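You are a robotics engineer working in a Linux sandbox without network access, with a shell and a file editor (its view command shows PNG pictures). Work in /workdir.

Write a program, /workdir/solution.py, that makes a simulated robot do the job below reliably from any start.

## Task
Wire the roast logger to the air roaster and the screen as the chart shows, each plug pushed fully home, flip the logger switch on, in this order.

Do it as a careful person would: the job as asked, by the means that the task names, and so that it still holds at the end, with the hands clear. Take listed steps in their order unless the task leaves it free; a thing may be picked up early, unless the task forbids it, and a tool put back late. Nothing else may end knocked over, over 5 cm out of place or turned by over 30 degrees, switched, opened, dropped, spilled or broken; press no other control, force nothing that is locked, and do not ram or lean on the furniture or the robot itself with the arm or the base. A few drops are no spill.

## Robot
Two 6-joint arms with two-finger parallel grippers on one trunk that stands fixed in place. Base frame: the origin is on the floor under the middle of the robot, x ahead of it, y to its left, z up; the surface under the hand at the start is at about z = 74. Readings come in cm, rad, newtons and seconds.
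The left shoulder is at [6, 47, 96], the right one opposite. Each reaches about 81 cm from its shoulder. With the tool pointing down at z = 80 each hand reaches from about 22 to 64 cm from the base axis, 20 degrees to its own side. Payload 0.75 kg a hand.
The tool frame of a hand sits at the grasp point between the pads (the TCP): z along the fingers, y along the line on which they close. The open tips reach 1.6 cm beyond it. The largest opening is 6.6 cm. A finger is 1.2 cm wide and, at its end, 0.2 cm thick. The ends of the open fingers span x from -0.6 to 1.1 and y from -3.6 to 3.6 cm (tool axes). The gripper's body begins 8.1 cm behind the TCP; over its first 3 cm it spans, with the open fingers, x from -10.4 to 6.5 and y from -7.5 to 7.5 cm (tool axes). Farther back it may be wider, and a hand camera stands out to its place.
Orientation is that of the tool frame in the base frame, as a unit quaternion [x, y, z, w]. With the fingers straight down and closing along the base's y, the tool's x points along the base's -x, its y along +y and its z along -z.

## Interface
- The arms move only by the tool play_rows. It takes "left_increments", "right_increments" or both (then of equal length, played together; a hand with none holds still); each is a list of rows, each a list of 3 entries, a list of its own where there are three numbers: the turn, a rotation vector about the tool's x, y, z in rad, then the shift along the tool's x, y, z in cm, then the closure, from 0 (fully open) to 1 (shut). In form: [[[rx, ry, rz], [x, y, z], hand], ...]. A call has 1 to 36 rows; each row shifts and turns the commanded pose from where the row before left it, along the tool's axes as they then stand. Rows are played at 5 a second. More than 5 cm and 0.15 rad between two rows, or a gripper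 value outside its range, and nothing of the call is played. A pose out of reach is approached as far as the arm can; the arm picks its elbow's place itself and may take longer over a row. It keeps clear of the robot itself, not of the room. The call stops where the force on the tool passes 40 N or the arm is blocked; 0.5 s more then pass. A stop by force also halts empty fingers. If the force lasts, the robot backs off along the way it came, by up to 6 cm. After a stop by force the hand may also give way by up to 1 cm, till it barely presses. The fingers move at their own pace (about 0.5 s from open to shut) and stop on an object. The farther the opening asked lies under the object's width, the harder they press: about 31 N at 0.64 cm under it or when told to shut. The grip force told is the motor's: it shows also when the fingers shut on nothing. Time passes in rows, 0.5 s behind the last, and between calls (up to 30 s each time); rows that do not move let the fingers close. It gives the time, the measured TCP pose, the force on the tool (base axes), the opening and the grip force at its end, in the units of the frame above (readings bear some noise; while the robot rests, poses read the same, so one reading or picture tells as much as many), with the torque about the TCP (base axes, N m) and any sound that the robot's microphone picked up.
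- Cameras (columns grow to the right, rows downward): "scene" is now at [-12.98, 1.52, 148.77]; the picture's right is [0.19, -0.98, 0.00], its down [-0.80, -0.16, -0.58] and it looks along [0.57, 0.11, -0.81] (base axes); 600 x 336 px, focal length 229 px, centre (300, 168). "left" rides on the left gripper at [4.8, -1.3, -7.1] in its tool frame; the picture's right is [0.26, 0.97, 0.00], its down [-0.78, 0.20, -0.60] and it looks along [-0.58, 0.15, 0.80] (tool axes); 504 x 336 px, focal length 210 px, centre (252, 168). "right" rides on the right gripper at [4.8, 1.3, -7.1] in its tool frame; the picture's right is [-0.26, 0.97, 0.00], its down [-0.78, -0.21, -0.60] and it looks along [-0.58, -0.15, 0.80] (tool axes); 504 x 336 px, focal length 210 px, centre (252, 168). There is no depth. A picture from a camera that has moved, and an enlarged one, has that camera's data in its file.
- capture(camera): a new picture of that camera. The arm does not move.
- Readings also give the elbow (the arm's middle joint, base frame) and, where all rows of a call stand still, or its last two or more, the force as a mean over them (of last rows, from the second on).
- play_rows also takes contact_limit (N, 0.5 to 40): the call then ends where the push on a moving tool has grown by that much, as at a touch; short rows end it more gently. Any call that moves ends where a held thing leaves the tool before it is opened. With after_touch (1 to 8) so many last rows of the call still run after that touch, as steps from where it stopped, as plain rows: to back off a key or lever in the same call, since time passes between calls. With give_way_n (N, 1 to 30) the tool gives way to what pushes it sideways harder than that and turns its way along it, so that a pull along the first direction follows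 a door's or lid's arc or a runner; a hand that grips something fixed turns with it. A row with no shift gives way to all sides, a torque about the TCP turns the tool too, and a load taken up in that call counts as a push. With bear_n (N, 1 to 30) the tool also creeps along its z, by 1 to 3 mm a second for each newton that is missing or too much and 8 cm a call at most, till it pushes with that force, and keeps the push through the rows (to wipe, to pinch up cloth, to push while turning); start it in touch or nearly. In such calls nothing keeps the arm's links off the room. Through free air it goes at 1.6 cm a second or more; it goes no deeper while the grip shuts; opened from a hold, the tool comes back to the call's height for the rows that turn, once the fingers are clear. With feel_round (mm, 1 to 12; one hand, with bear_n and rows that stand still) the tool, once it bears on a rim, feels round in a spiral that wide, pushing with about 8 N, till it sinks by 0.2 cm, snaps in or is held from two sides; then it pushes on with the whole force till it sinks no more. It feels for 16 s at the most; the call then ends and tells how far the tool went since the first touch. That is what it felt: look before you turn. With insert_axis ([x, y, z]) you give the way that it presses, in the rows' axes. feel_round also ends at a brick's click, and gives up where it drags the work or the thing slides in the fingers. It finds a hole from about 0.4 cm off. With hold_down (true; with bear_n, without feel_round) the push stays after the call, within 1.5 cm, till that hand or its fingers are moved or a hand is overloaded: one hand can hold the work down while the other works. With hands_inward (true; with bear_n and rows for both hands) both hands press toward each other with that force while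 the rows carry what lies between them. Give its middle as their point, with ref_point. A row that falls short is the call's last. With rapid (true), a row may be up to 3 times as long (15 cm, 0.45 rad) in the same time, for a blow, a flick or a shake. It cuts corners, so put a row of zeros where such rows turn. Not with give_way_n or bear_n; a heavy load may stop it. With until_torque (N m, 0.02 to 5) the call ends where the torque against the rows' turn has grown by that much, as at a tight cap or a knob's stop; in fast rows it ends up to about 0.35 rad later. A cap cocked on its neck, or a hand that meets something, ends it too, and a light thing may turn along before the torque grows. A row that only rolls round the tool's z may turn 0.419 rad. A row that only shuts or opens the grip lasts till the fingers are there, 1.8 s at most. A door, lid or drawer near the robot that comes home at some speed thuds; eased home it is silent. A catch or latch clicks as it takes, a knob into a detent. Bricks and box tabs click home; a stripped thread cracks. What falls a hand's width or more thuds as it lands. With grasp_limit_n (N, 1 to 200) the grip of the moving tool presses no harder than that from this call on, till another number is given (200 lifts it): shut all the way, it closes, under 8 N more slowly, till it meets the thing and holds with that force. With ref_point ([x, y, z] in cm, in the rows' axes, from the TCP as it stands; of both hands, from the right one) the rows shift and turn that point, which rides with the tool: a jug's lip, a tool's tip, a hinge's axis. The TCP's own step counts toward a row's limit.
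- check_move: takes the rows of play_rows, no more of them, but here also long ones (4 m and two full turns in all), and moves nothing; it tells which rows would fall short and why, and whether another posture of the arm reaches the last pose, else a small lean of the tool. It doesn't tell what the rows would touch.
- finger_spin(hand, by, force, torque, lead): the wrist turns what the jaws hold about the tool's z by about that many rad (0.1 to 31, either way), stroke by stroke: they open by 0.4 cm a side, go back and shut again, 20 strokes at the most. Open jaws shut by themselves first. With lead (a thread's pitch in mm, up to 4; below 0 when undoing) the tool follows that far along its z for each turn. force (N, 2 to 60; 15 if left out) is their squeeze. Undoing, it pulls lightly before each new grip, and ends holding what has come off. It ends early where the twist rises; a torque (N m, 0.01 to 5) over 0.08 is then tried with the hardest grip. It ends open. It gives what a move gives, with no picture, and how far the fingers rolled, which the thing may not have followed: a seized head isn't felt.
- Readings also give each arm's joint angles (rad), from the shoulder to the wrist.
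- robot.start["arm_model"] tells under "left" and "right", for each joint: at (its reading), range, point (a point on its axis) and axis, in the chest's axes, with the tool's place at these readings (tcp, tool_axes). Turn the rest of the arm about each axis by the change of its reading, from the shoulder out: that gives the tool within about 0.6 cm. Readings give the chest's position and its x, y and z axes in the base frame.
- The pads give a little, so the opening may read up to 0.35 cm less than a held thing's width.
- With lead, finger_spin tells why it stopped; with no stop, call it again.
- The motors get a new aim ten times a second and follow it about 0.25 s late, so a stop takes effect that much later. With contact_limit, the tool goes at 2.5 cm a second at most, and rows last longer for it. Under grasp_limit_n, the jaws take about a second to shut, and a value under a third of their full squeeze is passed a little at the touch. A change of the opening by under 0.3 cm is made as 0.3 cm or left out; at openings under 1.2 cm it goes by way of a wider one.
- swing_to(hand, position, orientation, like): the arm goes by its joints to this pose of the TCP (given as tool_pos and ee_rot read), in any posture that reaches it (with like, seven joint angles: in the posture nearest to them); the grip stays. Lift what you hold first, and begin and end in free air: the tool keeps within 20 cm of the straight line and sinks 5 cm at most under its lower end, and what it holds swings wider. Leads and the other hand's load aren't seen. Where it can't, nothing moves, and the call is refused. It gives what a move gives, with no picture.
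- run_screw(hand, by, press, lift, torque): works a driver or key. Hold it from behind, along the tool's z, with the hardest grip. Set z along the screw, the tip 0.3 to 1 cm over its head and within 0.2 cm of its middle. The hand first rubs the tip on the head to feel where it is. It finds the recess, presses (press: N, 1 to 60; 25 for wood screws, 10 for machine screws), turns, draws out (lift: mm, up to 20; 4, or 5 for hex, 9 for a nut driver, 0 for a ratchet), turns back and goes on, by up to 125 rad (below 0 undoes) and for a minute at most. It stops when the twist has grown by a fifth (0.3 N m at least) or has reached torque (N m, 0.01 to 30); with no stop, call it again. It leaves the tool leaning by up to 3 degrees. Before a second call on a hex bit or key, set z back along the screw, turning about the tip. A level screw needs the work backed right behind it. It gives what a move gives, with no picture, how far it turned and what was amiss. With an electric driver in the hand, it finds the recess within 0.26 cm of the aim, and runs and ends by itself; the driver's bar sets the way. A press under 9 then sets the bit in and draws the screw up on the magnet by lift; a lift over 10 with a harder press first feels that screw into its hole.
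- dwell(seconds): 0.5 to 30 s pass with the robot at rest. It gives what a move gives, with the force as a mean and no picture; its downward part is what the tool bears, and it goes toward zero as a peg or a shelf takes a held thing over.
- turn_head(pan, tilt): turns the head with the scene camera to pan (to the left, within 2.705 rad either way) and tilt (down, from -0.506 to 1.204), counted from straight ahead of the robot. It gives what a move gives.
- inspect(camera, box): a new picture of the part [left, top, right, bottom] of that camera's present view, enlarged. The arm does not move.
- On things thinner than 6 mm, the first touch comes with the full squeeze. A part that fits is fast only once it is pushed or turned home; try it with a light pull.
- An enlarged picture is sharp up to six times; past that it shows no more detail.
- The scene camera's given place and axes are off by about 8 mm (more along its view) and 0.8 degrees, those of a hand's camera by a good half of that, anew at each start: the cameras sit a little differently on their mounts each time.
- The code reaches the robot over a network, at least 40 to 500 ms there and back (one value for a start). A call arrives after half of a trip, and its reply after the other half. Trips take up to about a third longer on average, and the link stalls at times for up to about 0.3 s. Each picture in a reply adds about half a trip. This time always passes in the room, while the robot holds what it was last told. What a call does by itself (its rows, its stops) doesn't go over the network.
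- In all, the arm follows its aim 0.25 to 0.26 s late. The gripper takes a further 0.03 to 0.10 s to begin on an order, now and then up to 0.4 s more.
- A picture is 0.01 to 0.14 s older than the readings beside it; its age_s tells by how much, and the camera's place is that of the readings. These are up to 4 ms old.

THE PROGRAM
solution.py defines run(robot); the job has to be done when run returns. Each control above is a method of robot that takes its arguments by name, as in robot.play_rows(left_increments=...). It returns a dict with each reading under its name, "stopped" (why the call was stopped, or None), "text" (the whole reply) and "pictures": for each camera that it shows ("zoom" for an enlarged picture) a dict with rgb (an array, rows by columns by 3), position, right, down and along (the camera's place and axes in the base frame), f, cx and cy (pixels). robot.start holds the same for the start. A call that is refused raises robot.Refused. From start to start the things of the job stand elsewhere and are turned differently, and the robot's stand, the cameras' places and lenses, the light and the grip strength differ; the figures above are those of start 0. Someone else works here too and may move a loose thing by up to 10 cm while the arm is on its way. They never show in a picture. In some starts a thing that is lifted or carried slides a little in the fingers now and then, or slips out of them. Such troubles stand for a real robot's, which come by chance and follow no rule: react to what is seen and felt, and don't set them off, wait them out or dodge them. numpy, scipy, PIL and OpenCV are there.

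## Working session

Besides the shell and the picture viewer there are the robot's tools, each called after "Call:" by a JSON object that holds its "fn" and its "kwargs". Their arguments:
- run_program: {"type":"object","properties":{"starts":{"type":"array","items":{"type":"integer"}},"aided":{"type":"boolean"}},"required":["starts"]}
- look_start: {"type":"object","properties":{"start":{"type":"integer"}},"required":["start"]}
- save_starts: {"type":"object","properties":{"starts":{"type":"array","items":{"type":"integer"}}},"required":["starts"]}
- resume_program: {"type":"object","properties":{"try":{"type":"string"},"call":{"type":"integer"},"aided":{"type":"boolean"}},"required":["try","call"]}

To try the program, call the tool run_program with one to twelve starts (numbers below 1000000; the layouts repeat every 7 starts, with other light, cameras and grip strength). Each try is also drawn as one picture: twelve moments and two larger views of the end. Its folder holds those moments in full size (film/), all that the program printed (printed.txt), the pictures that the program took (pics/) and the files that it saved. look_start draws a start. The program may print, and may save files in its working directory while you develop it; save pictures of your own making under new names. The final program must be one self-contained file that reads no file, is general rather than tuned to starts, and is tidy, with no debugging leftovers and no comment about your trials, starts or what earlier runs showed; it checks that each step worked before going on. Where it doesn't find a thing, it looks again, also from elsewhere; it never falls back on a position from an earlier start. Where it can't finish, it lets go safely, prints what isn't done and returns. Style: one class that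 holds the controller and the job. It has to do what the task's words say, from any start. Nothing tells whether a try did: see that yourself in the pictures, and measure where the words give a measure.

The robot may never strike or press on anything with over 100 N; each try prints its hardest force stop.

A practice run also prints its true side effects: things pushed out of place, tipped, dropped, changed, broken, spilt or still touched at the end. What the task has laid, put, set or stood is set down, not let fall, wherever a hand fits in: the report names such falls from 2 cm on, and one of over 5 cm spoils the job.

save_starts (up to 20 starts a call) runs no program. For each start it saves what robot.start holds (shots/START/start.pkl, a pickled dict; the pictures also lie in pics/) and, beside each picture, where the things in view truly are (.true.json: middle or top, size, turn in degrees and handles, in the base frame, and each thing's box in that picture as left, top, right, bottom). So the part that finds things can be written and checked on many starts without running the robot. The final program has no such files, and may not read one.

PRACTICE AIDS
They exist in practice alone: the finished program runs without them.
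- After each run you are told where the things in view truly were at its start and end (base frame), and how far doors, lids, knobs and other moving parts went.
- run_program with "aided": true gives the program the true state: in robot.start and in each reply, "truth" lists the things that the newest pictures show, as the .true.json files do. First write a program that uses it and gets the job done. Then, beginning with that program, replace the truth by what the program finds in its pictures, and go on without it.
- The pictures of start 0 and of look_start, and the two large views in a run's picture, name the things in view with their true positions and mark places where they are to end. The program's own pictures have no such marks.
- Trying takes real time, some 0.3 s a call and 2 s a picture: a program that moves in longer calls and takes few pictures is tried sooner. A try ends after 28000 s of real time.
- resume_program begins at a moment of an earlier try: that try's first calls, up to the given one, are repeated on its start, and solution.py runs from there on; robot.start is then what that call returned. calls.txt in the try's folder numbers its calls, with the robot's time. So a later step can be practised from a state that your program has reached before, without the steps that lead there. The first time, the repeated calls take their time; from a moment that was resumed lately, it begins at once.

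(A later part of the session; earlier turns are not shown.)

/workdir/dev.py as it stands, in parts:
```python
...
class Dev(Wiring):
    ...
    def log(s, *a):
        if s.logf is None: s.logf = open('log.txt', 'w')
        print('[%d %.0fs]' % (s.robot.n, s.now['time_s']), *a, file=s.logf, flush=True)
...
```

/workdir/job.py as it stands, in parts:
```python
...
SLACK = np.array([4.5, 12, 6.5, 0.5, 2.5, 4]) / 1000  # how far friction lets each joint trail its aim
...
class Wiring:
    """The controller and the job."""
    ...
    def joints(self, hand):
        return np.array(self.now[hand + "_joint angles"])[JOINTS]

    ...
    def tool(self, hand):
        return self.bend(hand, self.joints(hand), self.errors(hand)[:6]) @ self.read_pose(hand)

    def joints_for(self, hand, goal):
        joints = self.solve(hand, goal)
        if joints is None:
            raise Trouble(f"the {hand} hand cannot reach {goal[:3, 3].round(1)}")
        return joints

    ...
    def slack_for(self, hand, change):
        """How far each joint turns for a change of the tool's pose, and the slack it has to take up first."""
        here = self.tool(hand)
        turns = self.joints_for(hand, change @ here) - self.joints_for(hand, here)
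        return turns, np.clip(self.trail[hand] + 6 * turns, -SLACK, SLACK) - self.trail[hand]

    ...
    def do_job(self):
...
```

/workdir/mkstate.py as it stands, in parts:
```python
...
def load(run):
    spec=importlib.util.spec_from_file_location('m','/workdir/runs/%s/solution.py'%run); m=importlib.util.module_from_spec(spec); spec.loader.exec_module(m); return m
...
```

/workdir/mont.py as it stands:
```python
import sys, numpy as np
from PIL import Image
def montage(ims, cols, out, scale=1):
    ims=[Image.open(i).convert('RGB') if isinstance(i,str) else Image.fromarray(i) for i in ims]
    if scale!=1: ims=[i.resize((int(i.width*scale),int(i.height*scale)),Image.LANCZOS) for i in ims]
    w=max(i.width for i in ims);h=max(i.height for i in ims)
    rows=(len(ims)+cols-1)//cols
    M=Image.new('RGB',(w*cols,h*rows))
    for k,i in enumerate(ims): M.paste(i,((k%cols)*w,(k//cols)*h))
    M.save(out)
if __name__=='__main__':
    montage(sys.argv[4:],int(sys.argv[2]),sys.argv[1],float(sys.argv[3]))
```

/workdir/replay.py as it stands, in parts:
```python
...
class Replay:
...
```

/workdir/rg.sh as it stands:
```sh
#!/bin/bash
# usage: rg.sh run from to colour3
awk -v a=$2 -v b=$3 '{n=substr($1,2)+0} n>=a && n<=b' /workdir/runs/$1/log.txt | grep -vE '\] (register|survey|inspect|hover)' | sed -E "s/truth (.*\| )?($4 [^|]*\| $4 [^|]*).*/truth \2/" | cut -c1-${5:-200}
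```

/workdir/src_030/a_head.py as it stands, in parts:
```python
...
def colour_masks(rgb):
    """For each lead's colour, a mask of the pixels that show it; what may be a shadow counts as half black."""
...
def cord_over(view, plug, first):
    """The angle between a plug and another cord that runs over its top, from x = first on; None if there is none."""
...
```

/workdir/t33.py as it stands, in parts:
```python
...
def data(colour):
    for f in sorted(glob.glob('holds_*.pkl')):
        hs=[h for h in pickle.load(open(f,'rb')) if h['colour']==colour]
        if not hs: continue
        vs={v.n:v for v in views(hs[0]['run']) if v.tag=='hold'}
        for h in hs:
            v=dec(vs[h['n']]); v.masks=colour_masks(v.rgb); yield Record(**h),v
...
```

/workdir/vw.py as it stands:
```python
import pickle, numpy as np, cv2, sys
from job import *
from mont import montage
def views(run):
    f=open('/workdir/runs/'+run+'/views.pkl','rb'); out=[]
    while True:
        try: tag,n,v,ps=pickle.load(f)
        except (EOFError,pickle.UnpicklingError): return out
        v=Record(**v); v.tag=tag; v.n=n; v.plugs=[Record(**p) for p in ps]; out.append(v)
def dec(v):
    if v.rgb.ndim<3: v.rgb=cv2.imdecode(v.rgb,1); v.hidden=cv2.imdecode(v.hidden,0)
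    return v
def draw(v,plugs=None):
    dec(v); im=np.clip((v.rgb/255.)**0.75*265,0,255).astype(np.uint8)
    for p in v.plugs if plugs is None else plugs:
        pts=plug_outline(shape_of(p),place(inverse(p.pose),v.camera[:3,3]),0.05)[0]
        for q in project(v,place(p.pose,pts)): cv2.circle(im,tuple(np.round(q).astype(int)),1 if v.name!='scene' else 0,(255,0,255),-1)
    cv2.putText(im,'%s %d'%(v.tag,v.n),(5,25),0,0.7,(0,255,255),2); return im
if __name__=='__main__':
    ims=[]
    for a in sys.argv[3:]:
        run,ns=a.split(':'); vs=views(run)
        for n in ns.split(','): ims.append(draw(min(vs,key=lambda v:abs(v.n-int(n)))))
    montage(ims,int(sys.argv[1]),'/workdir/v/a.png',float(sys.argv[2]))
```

View /workdir/v/a.png

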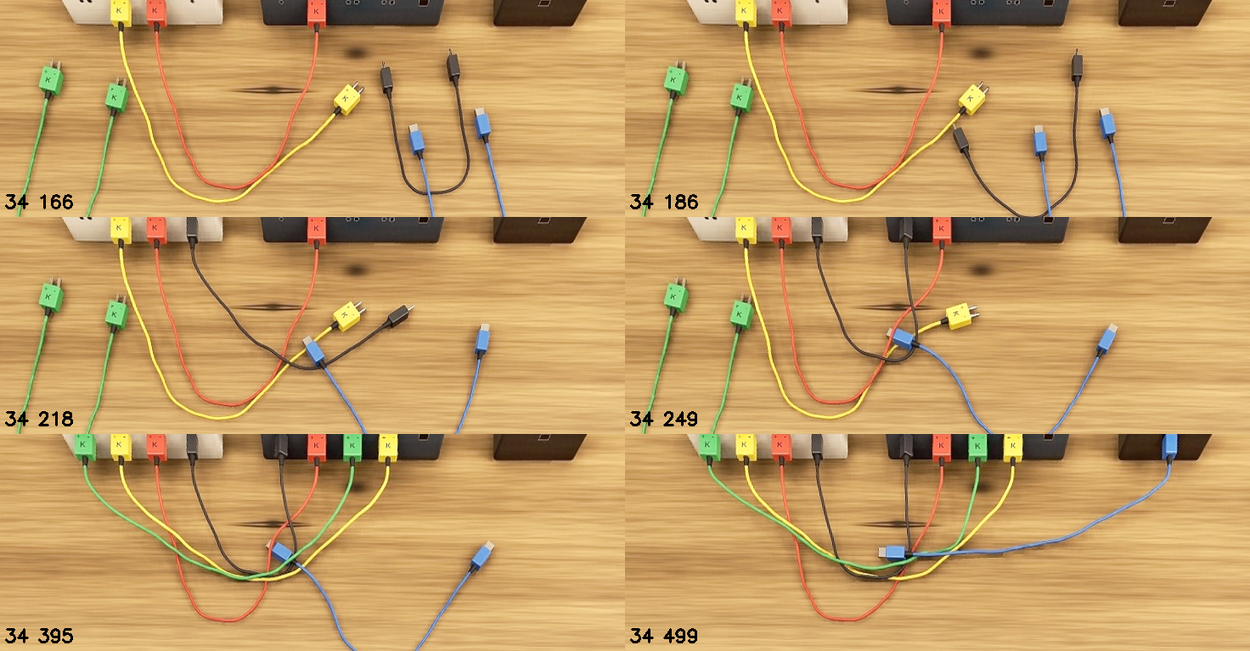

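```bash
cd /workdir && python3 vw.py 4 0.68 030_start32:207,211,225,229,244,255 030_start36:409,434 030_start27:333,337 030_start35:387,420; ./rg.sh 030_start32 205 256 'hover|near|miss|shut|truth' 260 | cut -c1-330
```

```text
[205 343s] move colour=black p=[ 44.025 -15.329  74.655] yaw=-1.373 to=6.999 hand=right ease=0.101 lean=0.419 roll=0.7
[205 343s]   truth gre 48.7,42.9,74.6 y-8 t90 | gre 47.4,32.9,74.6 y-8 t90 | yel 52.5,29.1,78.2 y-2 t90 | yel 47.0,-1.6,74.6 y-32 t90 | red 52.5,24.0,78.2 y-1 t90 | red 52.5,1.5,78.2 y0 t90 | bla 52.6,19.0,78.2 y-1 t91 | bla 43.6,-14.3,75.0 y-78 t87 | blu 46.7
[211 356s] near crossing=None back=3.5 share=0.959 p=[ 43.779 -15.328  74.904] r=[-1.429  0.067  0.722]
[213 360s] miss d=[-0.028 -0.    -0.245]
[214 362s] shut width=1.82
[214 362s] trouble what=the fingers did not close on the black plug alone
[214 362s]   truth gre 48.7,42.9,74.6 y-8 t90 | gre 47.4,32.9,74.6 y-8 t90 | yel 52.5,29.1,78.2 y-2 t90 | yel 47.0,-1.6,74.6 y-32 t90 | red 52.5,24.0,78.2 y-1 t90 | red 52.5,1.5,78.2 y0 t90 | bla 52.6,19.0,78.2 y0 t91 | bla 43.6,-14.2,75.0 y-83 t87 | blu 47.0,
[223 371s] move colour=black p=[ 43.787 -15.147  74.654] yaw=-1.523 to=6.999 hand=right ease=0.101 lean=0.419 roll=0.7
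[223 371s]   truth gre 48.7,42.9,74.6 y-8 t90 | gre 47.4,32.9,74.6 y-8 t90 | yel 52.5,29.1,78.2 y-2 t90 | yel 47.0,-1.6,74.6 y-32 t90 | red 52.5,24.0,78.2 y-1 t90 | red 52.5,1.5,78.2 y0 t90 | bla 52.6,19.0,78.2 y0 t91 | bla 43.6,-14.1,75.1 y-85 t87 | blu 47.0,
[229 385s] near crossing=None back=3.5 share=0.959 p=[ 43.953 -15.332  74.796] r=[-1.432  0.04   0.603]
[231 389s] miss d=[-0.044  0.023  0.157]
[232 390s] shut width=1.79
[232 390s] trouble what=the fingers did not close on the black plug alone
[232 390s]   truth gre 48.7,42.9,74.6 y-8 t90 | gre 47.4,32.9,74.6 y-8 t90 | yel 52.5,29.1,78.2 y-2 t90 | yel 47.0,-1.6,74.6 y-32 t90 | red 52.5,24.0,78.2 y-1 t90 | red 52.5,1.5,78.2 y0 t90 | bla 52.6,19.0,78.2 y0 t91 | bla 43.8,-14.0,75.0 y-85 t87 | blu 47.2,
[241 399s] move colour=black p=[ 44.092 -14.823  74.644] yaw=-1.554 to=6.999 hand=right ease=0.101 lean=0.419 roll=0.7
[241 399s]   truth gre 48.7,42.9,74.6 y-8 t90 | gre 47.4,32.9,74.6 y-8 t90 | yel 52.5,29.1,78.2 y-2 t90 | yel 47.0,-1.6,74.6 y-32 t90 | red 52.5,24.0,78.2 y-1 t90 | red 52.5,1.5,78.2 y0 t90 | bla 52.6,19.0,78.2 y0 t91 | bla 43.9,-13.8,75.0 y-87 t86 | blu 47.4,
[242 399s] pass hand=right pinch=True span=1.6 spot=[36.716  0.    74.613] yaw=0.0 lean=0.2
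[244 409s] trouble what=the black plug is not where it was seen
[244 409s]   truth gre 48.7,42.9,74.6 y-8 t90 | gre 47.4,32.9,74.6 y-8 t90 | yel 52.5,29.1,78.2 y-2 t90 | yel 47.0,-1.6,74.6 y-32 t90 | red 52.5,24.0,78.2 y-1 t90 | red 52.5,1.5,78.2 y0 t90 | bla 52.6,19.0,78.2 y0 t91 | bla 43.9,-13.8,75.0 y-87 t86 | blu 47.4,
[253 417s] move colour=black p=[ 44.31  -12.561  76.736] yaw=-1.56 to=6.999 hand=right ease=0.101 lean=0.419 roll=0.7
[253 417s]   truth gre 48.7,42.9,74.6 y-8 t90 | gre 47.4,32.9,74.6 y-8 t90 | yel 52.5,29.1,78.2 y-2 t90 | yel 47.0,-1.6,74.6 y-32 t90 | red 52.5,24.0,78.2 y-1 t90 | red 52.5,1.5,78.2 y0 t90 | bla 52.6,19.0,78.2 y0 t91 | bla 43.9,-13.8,75.0 y-87 t86 | blu 47.4,
[255 424s] trouble what=the black plug is not where it was seen
[255 424s]   truth gre 48.7,42.9,74.6 y-8 t90 | gre 47.4,32.9,74.6 y-8 t90 | yel 52.5,29.1,78.2 y-2 t90 | yel 47.0,-1.6,74.6 y-32 t90 | red 52.5,24.0,78.2 y-1 t90 | red 52.5,1.5,78.2 y0 t90 | bla 52.6,19.0,78.2 y0 t91 | bla 43.9,-13.8,75.0 y-87 t86 | blu 47.4,
```

View /workdir/v/a.png

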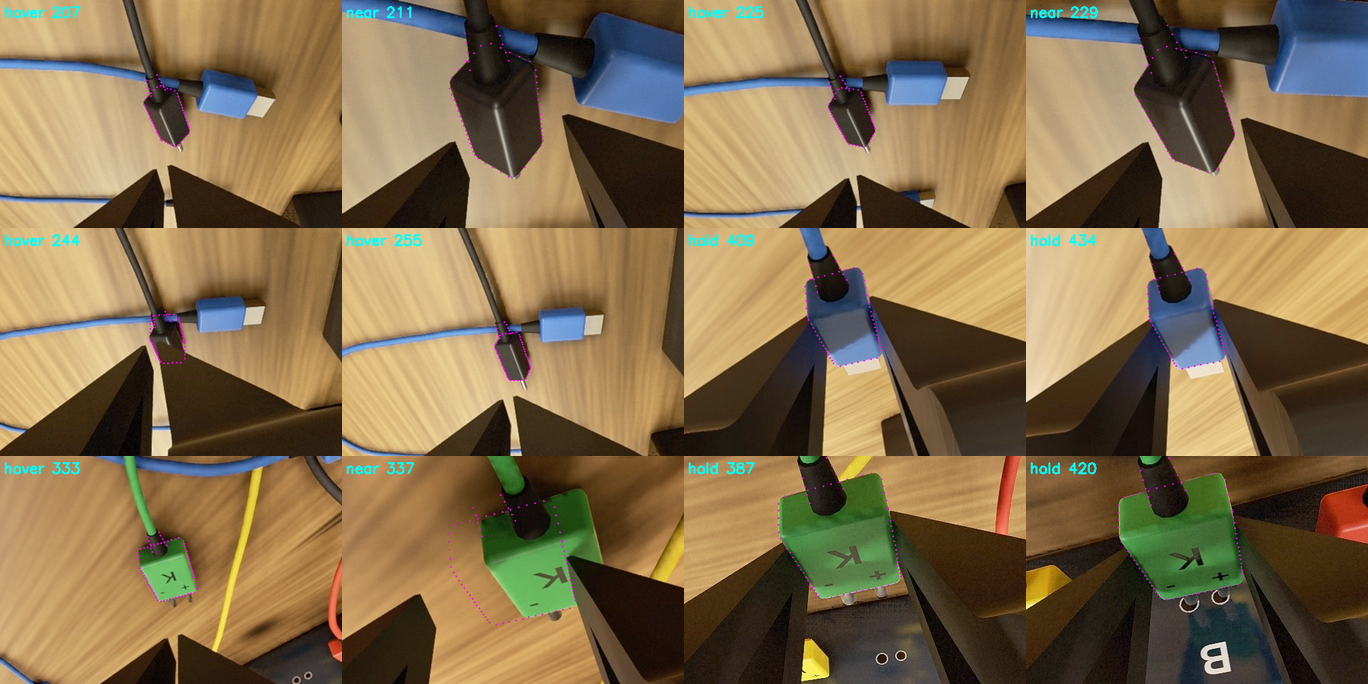

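```bash
cd /workdir && ./rg.sh 030_start35 350 452 'hold|line|entered|pushed|gap' 200 | cut -c1-200 | grep -vE "hold.*slid=False" | head -70; ./rg.sh 030_start27 331 341 'near|miss|shut|truth' 200 | cut -c1-130
```

```text
[350 717s] move colour=green p=[41.06  -9.228 74.504] yaw=-0.9 to=-4.356 hand=right ease=0.172 lean=0.419 roll=0.0
[350 717s]   truth gre 52.5,34.0,78.2 y0 t90 | gre 39.7,-7.4,74.7 y-51 t89 | yel 52.5,29.0,78.2 y-2 t90 | yel 52.5,-8.5,78.2 y0 t90 | red 52.6,24.0,78.2 y0 t90 | red 52.5,1.5,78.2 y0 t90 | bla 52.6,19
[356 730s] near crossing=None back=3.5 share=1.0 p=[41.025 -9.244 74.547] r=[-0.9    0.015 -0.002]
[358 735s] miss d=[ 0.042  0.019 -0.046]
[359 737s] shut width=2.37
[360 739s] lifted f=[ 0.6  1.2 -4.6] width=2.37
[363 743s] line tip=[-3.049  0.164 -0.444] r=[-0.006  0.001  0.   ]
[365 747s] line tip=[-1.396  0.008 -0.039] r=[-0.002  0.005 -0.006]
[367 749s] line tip=[-0.751 -0.057  0.032] r=[-0.003 -0.001  0.001]
[369 752s] line tip=[-0.377  0.033 -0.011] r=[0.004 0.003 0.   ]
[370 755s] entered p=[-1.474  0.185 -0.113]
[371 759s] pushed force=7 heard= p=[-1.427  0.183 -0.128] f=[-9.8 -1.1  4.5] why=
[371 759s]   truth gre 52.5,34.0,78.2 y0 t90 | gre 51.1,-3.3,78.1 y0 t90 | yel 52.5,29.0,78.2 y-2 t90 | yel 52.5,-8.5,78.2 y0 t90 | red 52.6,24.0,78.2 y0 t90 | red 52.5,1.5,78.2 y0 t90 | bla 52.6,19.0
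[372 759s] gap p=[-1.427  0.183 -0.128] tip=[ 0.073  0.192 -0.127] r=[-0.008 -0.001  0.006] sure=True
[376 766s] line tip=[-2.848  0.072 -0.463] r=[-0.004  0.005 -0.005]
[378 769s] line tip=[-1.585 -0.055  0.06 ] r=[-0.005 -0.004  0.004]
[380 772s] line tip=[-0.785  0.067 -0.064] r=[0.    0.    0.003]
[382 774s] line tip=[-0.36   0.052 -0.013] r=[ 0.  0. -0.]
[383 777s] entered p=[-1.464  0.458 -0.167]
[384 782s] pushed force=7 heard= p=[-1.4    0.555 -0.496] f=[-4.1  5.9  2.7] why=
[384 782s]   truth gre 52.5,34.0,78.2 y0 t90 | gre 51.0,-2.9,77.8 y0 t89 | yel 52.5,29.0,78.2 y-2 t90 | yel 52.5,-8.5,78.2 y0 t90 | red 52.6,24.0,78.2 y0 t90 | red 52.5,1.5,78.2 y0 t90 | bla 52.6,19.0
[385 782s] gap p=[-1.4    0.555 -0.496] tip=[ 0.1    0.557 -0.521] r=[-0.008  0.016  0.001] sure=True
[387 786s] trouble what=the green plug does not enter its socket
[387 786s]   truth gre 52.5,34.0,78.2 y0 t90 | gre 42.2,-3.4,79.1 y0 t88 | yel 52.5,29.0,78.2 y-2 t90 | yel 52.5,-8.5,78.2 y0 t90 | red 52.6,24.0,78.2 y0 t90 | red 52.5,1.5,78.2 y0 t90 | bla 52.6,19.0
[401 805s] move colour=green p=[40.904 -9.19  74.505] yaw=-0.914 to=-4.356 hand=right ease=0.172 lean=0.419 roll=0.0
[401 805s]   truth gre 52.5,34.0,78.2 y0 t90 | gre 39.6,-7.4,74.7 y-51 t89 | yel 52.5,29.0,78.2 y-1 t90 | yel 52.5,-8.5,78.2 y0 t90 | red 52.6,24.0,78.2 y0 t90 | red 52.5,1.5,78.2 y0 t90 | bla 52.6,19
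[407 820s] near crossing=None back=3.5 share=1.0 p=[40.864 -9.195 74.541] r=[-0.908  0.022 -0.003]
[409 825s] miss d=[-0.068 -0.073 -0.015]
[410 826s] shut width=2.37
[411 829s] lifted f=[ 2.7  3.9 -4.7] width=2.37
[414 833s] line tip=[-2.933  0.038 -0.465] r=[-0.007  0.003 -0.001]
[416 837s] line tip=[-1.711  0.189  0.026] r=[-0.     0.001  0.001]
[418 839s] line tip=[-0.641 -0.132 -0.046] r=[-0.004  0.002 -0.004]
[420 842s] line tip=[-0.268  0.191  0.108] r=[ 0.006 -0.006  0.001]
[422 844s] line tip=[-0.323 -0.045 -0.125] r=[-0.004  0.007 -0.   ]
[424 847s] line tip=[0.012 0.204 0.105] r=[ 0.008 -0.011  0.003]
[425 850s] entered p=[-1.337 -0.06  -0.055]
[426 854s] pushed force=7 heard= p=[-0.972 -0.1   -0.015] f=[-6.6  0.8 -1.9] why=
[426 854s]   truth gre 52.5,34.0,78.2 y0 t90 | gre 51.5,-3.6,78.2 y1 t90 | yel 52.5,29.0,78.2 y-1 t90 | yel 52.5,-8.5,78.2 y0 t90 | red 52.6,24.0,78.2 y0 t90 | red 52.5,1.5,78.2 y-1 t90 | bla 52.6,19.
[427 854s] gap p=[-0.972 -0.034  0.022] tip=[ 0.528 -0.006  0.03 ] r=[-0.001 -0.005  0.019] sure=True
[428 860s] pushed force=11 heard= p=[-0.566 -0.15  -0.038] f=[-9.   1.4 -2.9] why=
[428 860s]   truth gre 52.5,34.0,78.2 y0 t90 | gre 51.9,-3.6,78.2 y1 t91 | yel 52.5,29.0,78.2 y-1 t90 | yel 52.5,-8.5,78.2 y0 t90 | red 52.6,24.0,78.2 y0 t90 | red 52.5,1.5,78.2 y-1 t90 | bla 52.6,19.
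[429 866s] pushed force=16 heard= p=[-0.378 -0.134 -0.044] f=[-19.6  -5.   -1.6] why=
[429 866s]   truth gre 52.5,34.0,78.2 y0 t90 | gre 52.1,-3.6,78.1 y2 t91 | yel 52.5,29.0,78.2 y-1 t90 | yel 52.5,-8.5,78.2 y0 t90 | red 52.6,24.0,78.2 y0 t90 | red 52.5,1.5,78.2 y-1 t90 | bla 52.6,19.
[430 866s] STOP stopped in row 21 (right hand): the arm was blocked; the commanded pose is now the measured one
[430 871s] pushed force=20 heard= p=[-0.387 -0.06  -0.013] f=[2.  2.6 3.2] why=d): the arm was blocked; the commanded pos
[430 871s]   truth gre 52.5,34.0,78.2 y0 t90 | gre 52.1,-3.6,78.1 y2 t91 | yel 52.5,29.0,78.2 y-1 t90 | yel 52.5,-8.5,78.2 y0 t90 | red 52.6,24.0,78.2 y0 t90 | red 52.5,1.5,78.2 y-1 t90 | bla 52.6,19.
[431 871s] STOP stopped in row 15 (right hand): the arm was blocked; the commanded pose is now the measured one
[431 875s] pushed force=23 heard= p=[-0.371 -0.055 -0.006] f=[2.1 1.7 1.8] why=d): the arm was blocked; the commanded pos
[431 875s]   truth gre 52.5,34.0,78.2 y0 t90 | gre 52.1,-3.6,78.1 y2 t91 | yel 52.5,29.0,78.2 y-1 t90 | yel 52.5,-8.5,78.2 y0 t90 | red 52.6,24.0,78.2 y0 t90 | red 52.5,1.5,78.2 y-1 t90 | bla 52.6,19.
[432 875s] STOP stopped in row 14 (right hand): the arm was blocked; the commanded pose is now the measured one
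[432 879s] pushed force=26 heard= p=[-0.367 -0.051 -0.001] f=[1.1 2.  2.6] why=d): the arm was blocked; the commanded pos
[432 879s]   truth gre 52.5,34.0,78.2 y0 t90 | gre 52.1,-3.6,78.1 y3 t91 | yel 52.5,29.0,78.2 y-1 t90 | yel 52.5,-8.5,78.2 y0 t90 | red 52.6,24.0,78.2 y0 t90 | red 52.5,1.5,78.2 y-1 t90 | bla 52.6,19.
[433 885s] pushed force=16 heard= p=[-0.329 -0.112  0.014] f=[-17.4  -0.8  -6.9] why=
[433 885s]   truth gre 52.5,34.0,78.2 y0 t90 | gre 52.1,-3.6,78.2 y3 t91 | yel 52.5,29.0,78.2 y-1 t90 | yel 52.5,-8.5,78.2 y0 t90 | red 52.6,24.0,78.2 y0 t90 | red 52.5,1.5,78.2 y-1 t90 | bla 52.6,19.
[434 888s] pushed force=0 heard= p=[-0.366 -0.042  0.044] f=[ 9.  11.5 -2.4] why=
[434 888s]   truth gre 52.5,34.0,78.2 y0 t90 | gre 52.1,-3.6,78.2 y3 t91 | yel 52.5,29.0,78.2 y-1 t90 | yel 52.5,-8.5,78.2 y0 t90 | red 52.6,24.0,78.2 y0 t90 | red 52.5,1.5,78.2 y-1 t90 | bla 52.6,19.
[435 888s] gap p=[-0.366  0.011  0.077] tip=[1.128 0.128 0.133] r=[ 0.009 -0.037  0.078] sure=True
[440 897s] shut width=2.39
[441 897s] STOP stopped in row 29 (right hand): the arm was blocked; the commanded pose is now the measured one
[441 897s] HEARD snap
[441 904s] pushed force=20 heard=snap p=[ 0.084 -0.021 -0.005] f=[3.4 3.4 4.1] why=d): the arm was blocked; the commanded pos
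[441 904s]   truth gre 52.5,34.0,78.2 y0 t90 | gre 52.5,-3.5,78.2 y0 t91 | yel 52.5,29.0,78.2 y-1 t90 | yel 52.5,-8.5,78.2 y0 t90 | red 52.6,24.0,78.2 y0 t90 | red 52.5,1.5,78.2 y-1 t90 | bla 52.6,19.
[442 910s] pushed force=16 heard=snap p=[ 0.162 -0.073 -0.082] f=[-24.9  -6.7   4.4] why=
[442 910s]   truth gre 52.5,34.0,78.2 y0 t90 | gre 52.5,-3.5,78.2 y0 t91 | yel 52.5,29.0,78.2 y-1 t90 | yel 52.5,-8.5,78.2 y0 t90 | red 52.6,24.0,78.2 y0 t90 | red 52.5,1.5,78.2 y-1 t90 | bla 52.6,19.
[443 913s] pushed force=0 heard=snap p=[ 0.097 -0.038 -0.   ] f=[-10.7 -10.7   3. ] why=
[443 913s]   truth gre 52.5,34.0,78.2 y0 t90 | gre 52.5,-3.5,78.2 y0 t91 | yel 52.5,29.0,78.2 y-1 t90 | yel 52.5,-8.5,78.2 y0 t90 | red 52.6,24.0,78.2 y0 t90 | red 52.5,1.5,78.2 y-1 t90 | bla 52.6,19.
[452 921s] move colour=blue p=[ 48.678 -31.24   74.56 ] yaw=-0.355 to=-14.356 hand=right ease=0.251 lean=0.419 roll=0.0
[452 921s]   truth gre 52.5,34.0,78.2 y0 t90 | gre 52.5,-3.5,78.2 y0 t90 | yel 52.5,29.0,78.2 y-1 t90 | yel 52.5,-8.5,78.2 y0 t90 | red 52.6,24.0,78.2 y0 t90 | red 52.5,1.5,78.2 y-1 t90 | bla 52.6,19.
[331 632s] move colour=green p=[41.019 -4.311 74.55 ] yaw=-0.574 to=-3.639 hand=right ease=0.179 lean=0.549 roll=0.0
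[331 632s]   truth gre 44.5,39.2,74.6 y58 t90 | gre 39.2,-3.4,74.7 y-33 t88 | yel 52.5,29.0,78.2 y-1 t90 | yel 52.5,-8.5,78.2 y0 t
[337 645s] near crossing=None back=3.5 share=0.297 p=[41.047 -4.248 74.732] r=[-0.594  0.001 -0.018]
[339 650s] miss d=[ 0.144  0.818 -1.312]
[340 651s] shut width=0.0
[340 651s] trouble what=the fingers did not close on the green plug alone
[340 651s]   truth gre 44.5,39.2,74.6 y58 t90 | gre 40.4,-1.9,74.6 y-30 t90 | yel 52.5,29.0,78.2 y-1 t90 | yel 52.5,-8.5,78.2 y0 t
```

```bash
cd /workdir && cat > t38.py <<'EOF'
from vw import *
ims=[]
for a in sys.argv[1:]:
    run,n=a.split(':'); v=min(views(run),key=lambda v:abs(v.n-int(n))); dec(v); v.masks=colour_masks(v.rgb)
    im=v.rgb.copy()
    for c,k in (('yellow',(255,255,0)),('red',(255,0,0)),('green',(0,255,0)),('blue',(0,0,255))): im[v.masks[c]]=k
    im[v.masks['black']>0.6]=(255,0,255); ims+=[draw(v),im]
    print(cord_over(v,v.plugs[0],-2.4))
montage(ims,4,'/workdir/v/a.png',0.65)
EOF
python3 t38.py 030_start36:409 030_start36:434
cat > t39.py <<'EOF'
import sys,re,glob
for f in sorted(glob.glob('runs/0[23][0-9]_*/log.txt')):
    if f<'runs/028': continue
    for l in open(f):
        if '] move' in l: col=re.search(r'colour=(\w+)',l)[1]
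        if '] near' in l: r=[float(x) for x in re.search(r' r=\[(.*?)\]',l)[1].split()]; sh=float(re.search(r'share=(\S+)',l)[1])
        if '] shut' in l and r:
            w=float(re.search(r'width=(\S+)',l)[1])
            if abs(r[2])>0.2 or sh<0.7: print(f[5:16],l[:11],col,'roll %.2f pitch %.2f share %.2f'%(r[2],r[1],sh),w)
            r=None
EOF
python3 t39.py
```

```text
1.095299113637649
1.2799387740689991
029_start24 [312 574s]  black roll -0.23 pitch 0.49 share 0.67 0.94
029_start25 [246 457s]  black roll -0.94 pitch 0.06 share 0.93 1.82
029_start25 [264 493s]  black roll 0.54 pitch 0.07 share 0.96 1.77
030_start27 [340 651s]  green roll -0.02 pitch 0.00 share 0.30 0.0
030_start32 [214 362s]  black roll 0.72 pitch 0.07 share 0.96 1.82
030_start32 [232 390s]  black roll 0.60 pitch 0.04 share 0.96 1.79
030_start32 [273 453s]  black roll 0.20 pitch 0.10 share 0.89 1.28
030_start34 [406 778s]  blue roll 0.29 pitch 0.17 share 0.31 1.08
030_start34 [526 984s]  blue roll -0.45 pitch 0.17 share 0.98 1.88
```

View /workdir/v/a.png

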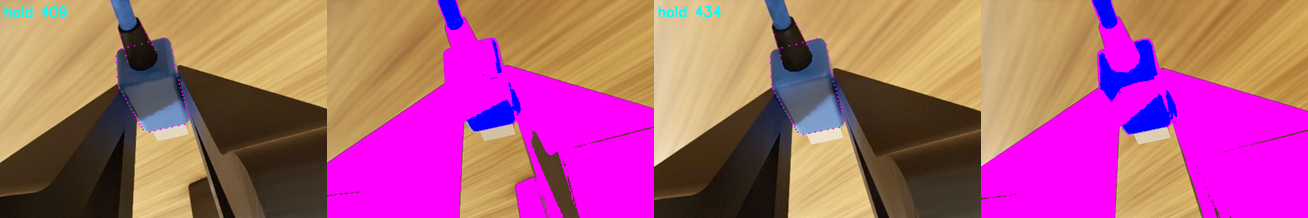

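```bash
cd /workdir && cat replay.py; cat t19.py; cat t15.py | head -20
```

```text
import pickle, cv2, numpy as np, sys
sys.path.insert(0,'/workdir')
np.set_printoptions(precision=3,suppress=True,linewidth=220)
class Done(BaseException): pass
def calls(d):
    f=open(d+'/rec.pkl','rb'); start=pickle.load(f); out=[]
    while True:
        try: out.append(pickle.load(f))
        except (EOFError,pickle.UnpicklingError): return start,out
def decode(r):
    r=dict(r)
    if r.get('pictures'): r['pictures']={k:dict(p,rgb=cv2.imdecode(p['rgb'],1)) for k,p in r['pictures'].items()}
    return r
class Replay:
    class Refused(Exception): pass
    def __init__(s,d,stop=None): s.start,s.c=calls(d); s.n=0; s.i=0; s.stop=stop
    def __getattr__(s,name):
        def call(**kw):
            if s.i>=len(s.c) or s.n==s.stop or s.c[s.i][0]!=name: raise Done((s.i,name,s.c[s.i][0] if s.i<len(s.c) else None))
            r=s.c[s.i][2]; s.i+=1
            if isinstance(r,str): raise s.Refused(r)
            s.n+=1; return decode(r)
        return call
import sys
from replay import *
from job import *
class T(Wiring):
    def read_front(s,edge):
        f=Wiring.read_front(s,edge); s.out.append('%.1f>%s %s'%(edge.pose[0,3],f and '%.1f,%.3f'%(f.pose[0,3],yaw_of(f.pose)),f and ''.join(k[0] for k in f.kinds))); return f
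    def read_chart(s):
        print(run,' | '.join(s.out),'=>',' '.join('%.1f,%.1f,%.3f'%(*f.pose[:2,3],yaw_of(f.pose)) for f in s.fronts)); raise Done()
for run in sys.argv[1:]:
    t=T(Replay('/workdir/runs/'+run,30)); t.out=[]
    try: t.survey()
    except Trouble as e: print(run,repr(e),t.out)
    except Done as e:
        if e.args: print(run,e,t.out)
import pickle,sys,numpy as np
def recs(run):
    f=open('/workdir/runs/'+run+'/rec.pkl','rb'); out=[('start',{},pickle.load(f))]
    while True:
        try: x=pickle.load(f)
        except Exception: return out
        if isinstance(x[2],dict): x[2].pop('pictures',None); out.append(x)
if __name__=='__main__':
  for run in sys.argv[1:]:
    R=recs(run)
    for n,(name,kw,r) in enumerate(R):
        if 'feel_round' in kw:
            for k in (n-2,n-1,n):
                ts=[t for t in R[k][2].get('truth',[]) if 'plug' in t['name'] and t['centre'][2]>76.5 and t['centre'][0]<52.35]
                print(run[-2:],k,' | '.join('%s %s y%.1f t%.1f'%(t['name'][:3],t['centre'],t['yaw']+90,t['tilt']) for t in ts), (r['stopped'] or r['text'])[:230] if k==n and '-v' in sys.argv else '')
```

```bash
cd /workdir && cat > t40.py <<'EOF'
# nudge response from replays
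import sys
from replay import *
from job import *
class T(Wiring):
    def nudge(s,hand,change,stride=1.0):
        turns,slack=s.slack_for(hand,change); j0=s.joints(hand); a0=s.joints_for(hand,s.aim[hand]); t0=s.tool(hand)
        ok=Wiring.nudge(s,hand,change,stride)
        want=change@t0
        if ok: s.data.append((hand,s.robot.n,bool(s.held),turns,slack,s.joints(hand)-j0,s.tool(hand)[:3,3]-want[:3,3],want[:3,3]))
        return ok
for run in sys.argv[1:]:
    t=T(Replay('/workdir/runs/'+run)); t.data=[]
    try: t.do_job()
    except Done as e: print(run,e)
    pickle.dump(t.data,open('nud_%s.pkl'%run,'wb')); print(run,len(t.data),t.robot.n)
EOF
(python3 t40.py 030_start35 030_start28 030_start30 030_start32 > /tmp/a.txt &  python3 t40.py 030_start27 030_start29 030_start31 030_start33 > /tmp/b.txt; wait); cat /tmp/a.txt /tmp/b.txt
```

```text
the green plug does not enter its socket
All leads are in and the logger is on.
030_start35 124 529
All leads are in and the logger is on.
030_start28 102 448
All leads are in and the logger is on.
030_start30 115 487
the fingers did not close on the black plug alone
the fingers did not close on the black plug alone
the black plug is not where it was seen
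the black plug is not where it was seen
All leads are in and the logger is on.
030_start32 117 530
the fingers did not close on the green plug alone
the right hand was stopped: stopped in row 7 (right hand): the force on the tool passed its limit at 40 N (the readings are from after the stop); the commanded pose is now the measured one
the blue plug does not enter its socket
All leads are in and the logger is on.
030_start27 141 586
All leads are in and the logger is on.
030_start29 104 448
All leads are in and the logger is on.
030_start31 104 447
All leads are in and the logger is on.
030_start33 99 440
```

```bash
cd /workdir && cat > t41.py <<'EOF'
import pickle,glob,numpy as np
from job import SLACK
np.set_printoptions(precision=1,suppress=True,linewidth=200)
print('nominal',SLACK*1000)
for f in sorted(glob.glob('nud_030*.pkl')):
    D=pickle.load(open(f,'rb'))
    for hand in ('left','right'):
        d=[x for x in D if x[0]==hand and np.abs(x[3]).max()<0.15 and (x[7][2]>76.9 and x[7][0]<51.2 or not x[2] and x[7][2]>76.3)]
        turns,slack,got=(np.array([x[k] for x in d]) for k in (3,4,5))
        e=got-turns; out=[];res=[]
        for j in range(6):
            A=np.c_[slack[:,j],turns[:,j]]
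            c=np.linalg.lstsq(A,e[:,j],rcond=None)[0]; out.append(SLACK[j]*(1-c[0])); res.append(np.std(e[:,j]-A@c))
        print(f[-6:-4],hand[0],len(d),'slack',np.array(out)*1000,'rms',e.std(0)*1000,'res',np.array(res)*1000,'pos mm',np.std([x[6] for x in d],0)*10)
EOF
python3 t41.py
```

```text
nominal [ 4.5 12.   6.5  0.5  2.5  4. ]
27 l 34 slack [ 5.1 21.6  0.4 -1.8  0.6  3.7] rms [3.2 3.5 7.9 8.6 5.9 9.5] res [3.2 3.3 6.3 8.3 5.7 9.5] pos mm [1.1 1.3 0.9]
27 r 56 slack [ 3.4 14.3  6.3 -0.2  2.   4.4] rms [2.6 4.4 7.7 6.4 6.  6.5] res [2.5 4.1 7.6 6.4 5.9 6.4] pos mm [1.  1.7 1.8]
28 l 35 slack [ 5.2 12.4  5.6  0.   2.2  2. ] rms [2.4 2.6 5.1 8.1 3.9 9.8] res [2.2 2.6 5.1 7.4 3.9 9.3] pos mm [1.4 0.7 0.9]
28 r 34 slack [ 5.7 14.   5.8  0.8  1.3  5.3] rms [1.8 2.8 6.7 4.8 6.1 6.3] res [1.3 2.7 6.6 4.6 6.  6.1] pos mm [1.3 1.  1.3]
29 l 42 slack [ 5.7 14.   6.5  0.3 -0.2  3. ] rms [2.5 2.9 4.9 5.9 6.4 6.5] res [2.4 2.9 4.9 5.9 5.6 6.4] pos mm [1.  0.9 0.8]
29 r 32 slack [ 5.2 12.   3.3 -0.2  2.7  4.3] rms [1.9 3.2 6.  3.7 4.8 5.2] res [1.8 3.2 5.4 3.5 4.4 4.9] pos mm [0.9 1.2 0.9]
30 l 52 slack [ 4.4 13.5  5.1  0.8  2.6  4.2] rms [2.9 4.2 6.3 5.6 6.1 6.9] res [2.9 4.  6.1 5.6 6.1 6.8] pos mm [1.6 1.2 1.6]
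30 r 32 slack [ 3.2 14.3  5.3  0.7  3.4  3.4] rms [2.8 3.1 8.4 5.2 6.6 5.5] res [2.8 3.  8.2 4.9 6.5 5.4] pos mm [1.9 1.5 1.7]
31 l 46 slack [ 5.6 12.   6.  -0.1  1.   1.9] rms [2.2 2.6 4.3 6.7 5.2 8.7] res [2.2 2.6 4.3 6.7 4.9 8.5] pos mm [1.  0.9 0.8]
31 r 32 slack [ 4.5 21.6  6.9  0.9  1.4  3. ] rms [2.4 4.9 7.1 3.9 5.7 5. ] res [2.2 3.7 7.1 3.8 5.6 4.9] pos mm [1.  1.1 1.1]
32 l 42 slack [10.  12.   4.  -0.1  1.6  3.3] rms [2.  2.5 4.7 7.4 5.2 7.3] res [2.  2.5 4.1 7.4 5.1 7.2] pos mm [1.1 1.  1. ]
32 r 44 slack [ 5.3 12.2 12.3  2.7  1.6  4.8] rms [ 2.2  4.6  5.5 10.2  4.4 10.3] res [2.  4.3 5.2 9.4 4.4 9.4] pos mm [0.9 1.4 2.2]
33 l 40 slack [3.8 9.4 1.9 1.4 1.8 2. ] rms [2.1 2.5 5.2 4.5 4.8 6.3] res [2.1 2.3 4.4 4.4 4.8 5.9] pos mm [1.1 0.9 1.2]
33 r 26 slack [ 4.5 13.1  6.3  1.5  2.8  5.1] rms [2.3 3.8 6.5 5.8 4.  7.6] res [2.1 3.7 6.5 5.8 4.  7.5] pos mm [1.2 1.3 1.4]
35 l 35 slack [ 3.4 14.   5.5  3.5  1.6  3.3] rms [2.3 3.8 6.  6.4 4.9 6.7] res [2.3 3.7 5.5 6.  4.8 6.7] pos mm [1.2 1.  1.2]
35 r 48 slack [ 5.1 19.2  5.1  0.1  1.2  3.9] rms [2.5 3.9 6.5 5.  5.8 6.2] res [2.5 3.7 6.5 5.  5.5 6. ] pos mm [1.6 1.  1.6]
```

```bash
cd /workdir && ./rg.sh 030_start28 138 162 'line|entered|pushed|gap|STOP|shut|HEARD' 150 | grep -v truth | cut -c1-150; ./rg.sh 030_start35 104 113 'entered|pushed|gap|STOP|shut|HEARD' 150 | grep -v truth| cut -c1-150; for s in 27 28 29 30 31 32 33 34 35 36; do echo -n "$s: entered $(grep -c '\] entered' runs/030_start$s/log.txt) regrips $(( $(grep -c '\] shut' runs/030_start$s/log.txt) - $(grep -c '\] miss' runs/030_start$s/log.txt) )); "; done
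```

```text
[138 208s] hold share=1.0 merit=1.868 along=-0.009 across=0.008 r=[-0.002  0.004  0.   ] slid=False
[138 208s] line tip=[-0.415 -0.028 -0.026] r=[ 0.005 -0.003 -0.003]
[139 210s] entered p=[-1.074 -0.076 -0.031]
[140 213s] pushed force=7 heard= p=[-0.83  -0.079 -0.039] f=[-8.9  1.2  0.9] why=
[141 213s] hold share=1.0 merit=1.81 along=-0.022 across=0.007 r=[-0.002  0.002  0.001] slid=False
[141 213s] gap p=[-0.809 -0.023 -0.018] tip=[ 0.691 -0.038 -0.028] r=[-0.004  0.007 -0.01 ] sure=True
[142 218s] pushed force=11 heard= p=[-0.544 -0.065 -0.069] f=[-13.4   1.3   0. ] why=
[143 223s] pushed force=16 heard= p=[-0.335 -0.107 -0.069] f=[-20.3   1.8   1. ] why=
[144 229s] pushed force=20 heard= p=[-0.147 -0.118 -0.054] f=[-27.8   5.3   0.5] why=
[145 234s] pushed force=23 heard= p=[-0.04  -0.151 -0.096] f=[-28.    1.3   3.8] why=
[146 234s] STOP stopped in row 4 (left hand): the force on the tool passed its limit at 40 N (the readings are from after the stop); the commanded pos
[146 235s] pushed force=26 heard= p=[-0.054 -0.031 -0.032] f=[-0.7  1.1  3. ] why=: the force on the tool passed its limit a
[147 240s] pushed force=16 heard= p=[-0.02  -0.129 -0.07 ] f=[-21.    0.1   2.8] why=
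[148 242s] pushed force=0 heard= p=[-0.029 -0.066 -0.01 ] f=[-10.1   4.9   4.2] why=
[149 242s] hold share=1.0 merit=1.704 along=-0.055 across=0.016 r=[-0.012 -0.014  0.016] slid=False
[149 242s] gap p=[-0.025 -0.05  -0.008] tip=[ 1.472 -0.136 -0.032] r=[ 0.004  0.016 -0.057] sure=True
[154 250s] shut width=2.39
[155 250s] HEARD snap
[155 257s] pushed force=20 heard=snap p=[ 0.161 -0.162 -0.026] f=[-20.7  -0.1   0. ] why=
[156 261s] pushed force=16 heard=snap p=[ 0.189 -0.164 -0.025] f=[-23.7   5.    3. ] why=
[157 263s] pushed force=0 heard=snap p=[ 0.169 -0.076  0.008] f=[-10.4   4.9   4.3] why=
[104 190s] pushed force=7 heard= p=[-0.83  -0.017 -0.052] f=[-7.   0.3  0.9] why=
[105 190s] hold share=0.941 merit=1.803 along=-0.127 across=0.029 r=[-0.001 -0.005 -0.001] slid=False
[105 190s] gap p=[-0.803  0.003 -0.018] tip=[ 0.697  0.003 -0.001] r=[ 0.003 -0.012 -0.   ] sure=True
[106 196s] pushed force=11 heard= p=[-0.539 -0.074 -0.064] f=[-11.3   1.7   1.3] why=
[107 202s] pushed force=16 heard= p=[-0.367 -0.145 -0.085] f=[-12.5  -5.    4.1] why=
[108 202s] STOP stopped in row 13 (left hand): the arm was blocked; the commanded pose is now the measured one
[108 206s] pushed force=20 heard= p=[-0.139  0.027  0.006] f=[-4.9  6.4  1.8] why=): the arm was blocked; the commanded pose
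[109 206s] STOP stopped in row 15 (left hand): the arm was blocked; the commanded pose is now the measured one
[109 206s] HEARD snap
[109 210s] pushed force=23 heard=snap p=[ 0.032 -0.002  0.037] f=[-9.6 13.5  0.7] why=): the arm was blocked; the commanded pose
[110 210s] STOP stopped in row 25 (left hand): the force on the tool passed its limit at 40 N (the readings are from after the stop); the commanded po
[110 215s] pushed force=16 heard=snap p=[ 0.057 -0.016  0.034] f=[-5.2  6.   2.8] why=): the force on the tool passed its limit 
[111 217s] pushed force=0 heard=snap p=[ 0.057 -0.04   0.034] f=[-8.   9.   4.3] why=
27: entered 12 regrips 2; 28: entered 10 regrips 1; 29: entered 10 regrips 0; 30: entered 10 regrips 2; 31: entered 10 regrips 0; 32: entered 10 regrips 1; 33: entered 10 regrips 0; 34: entered 9 regrips 1; 35: entered 12 regrips 1; 36: entered 10 regrips 0; 
```

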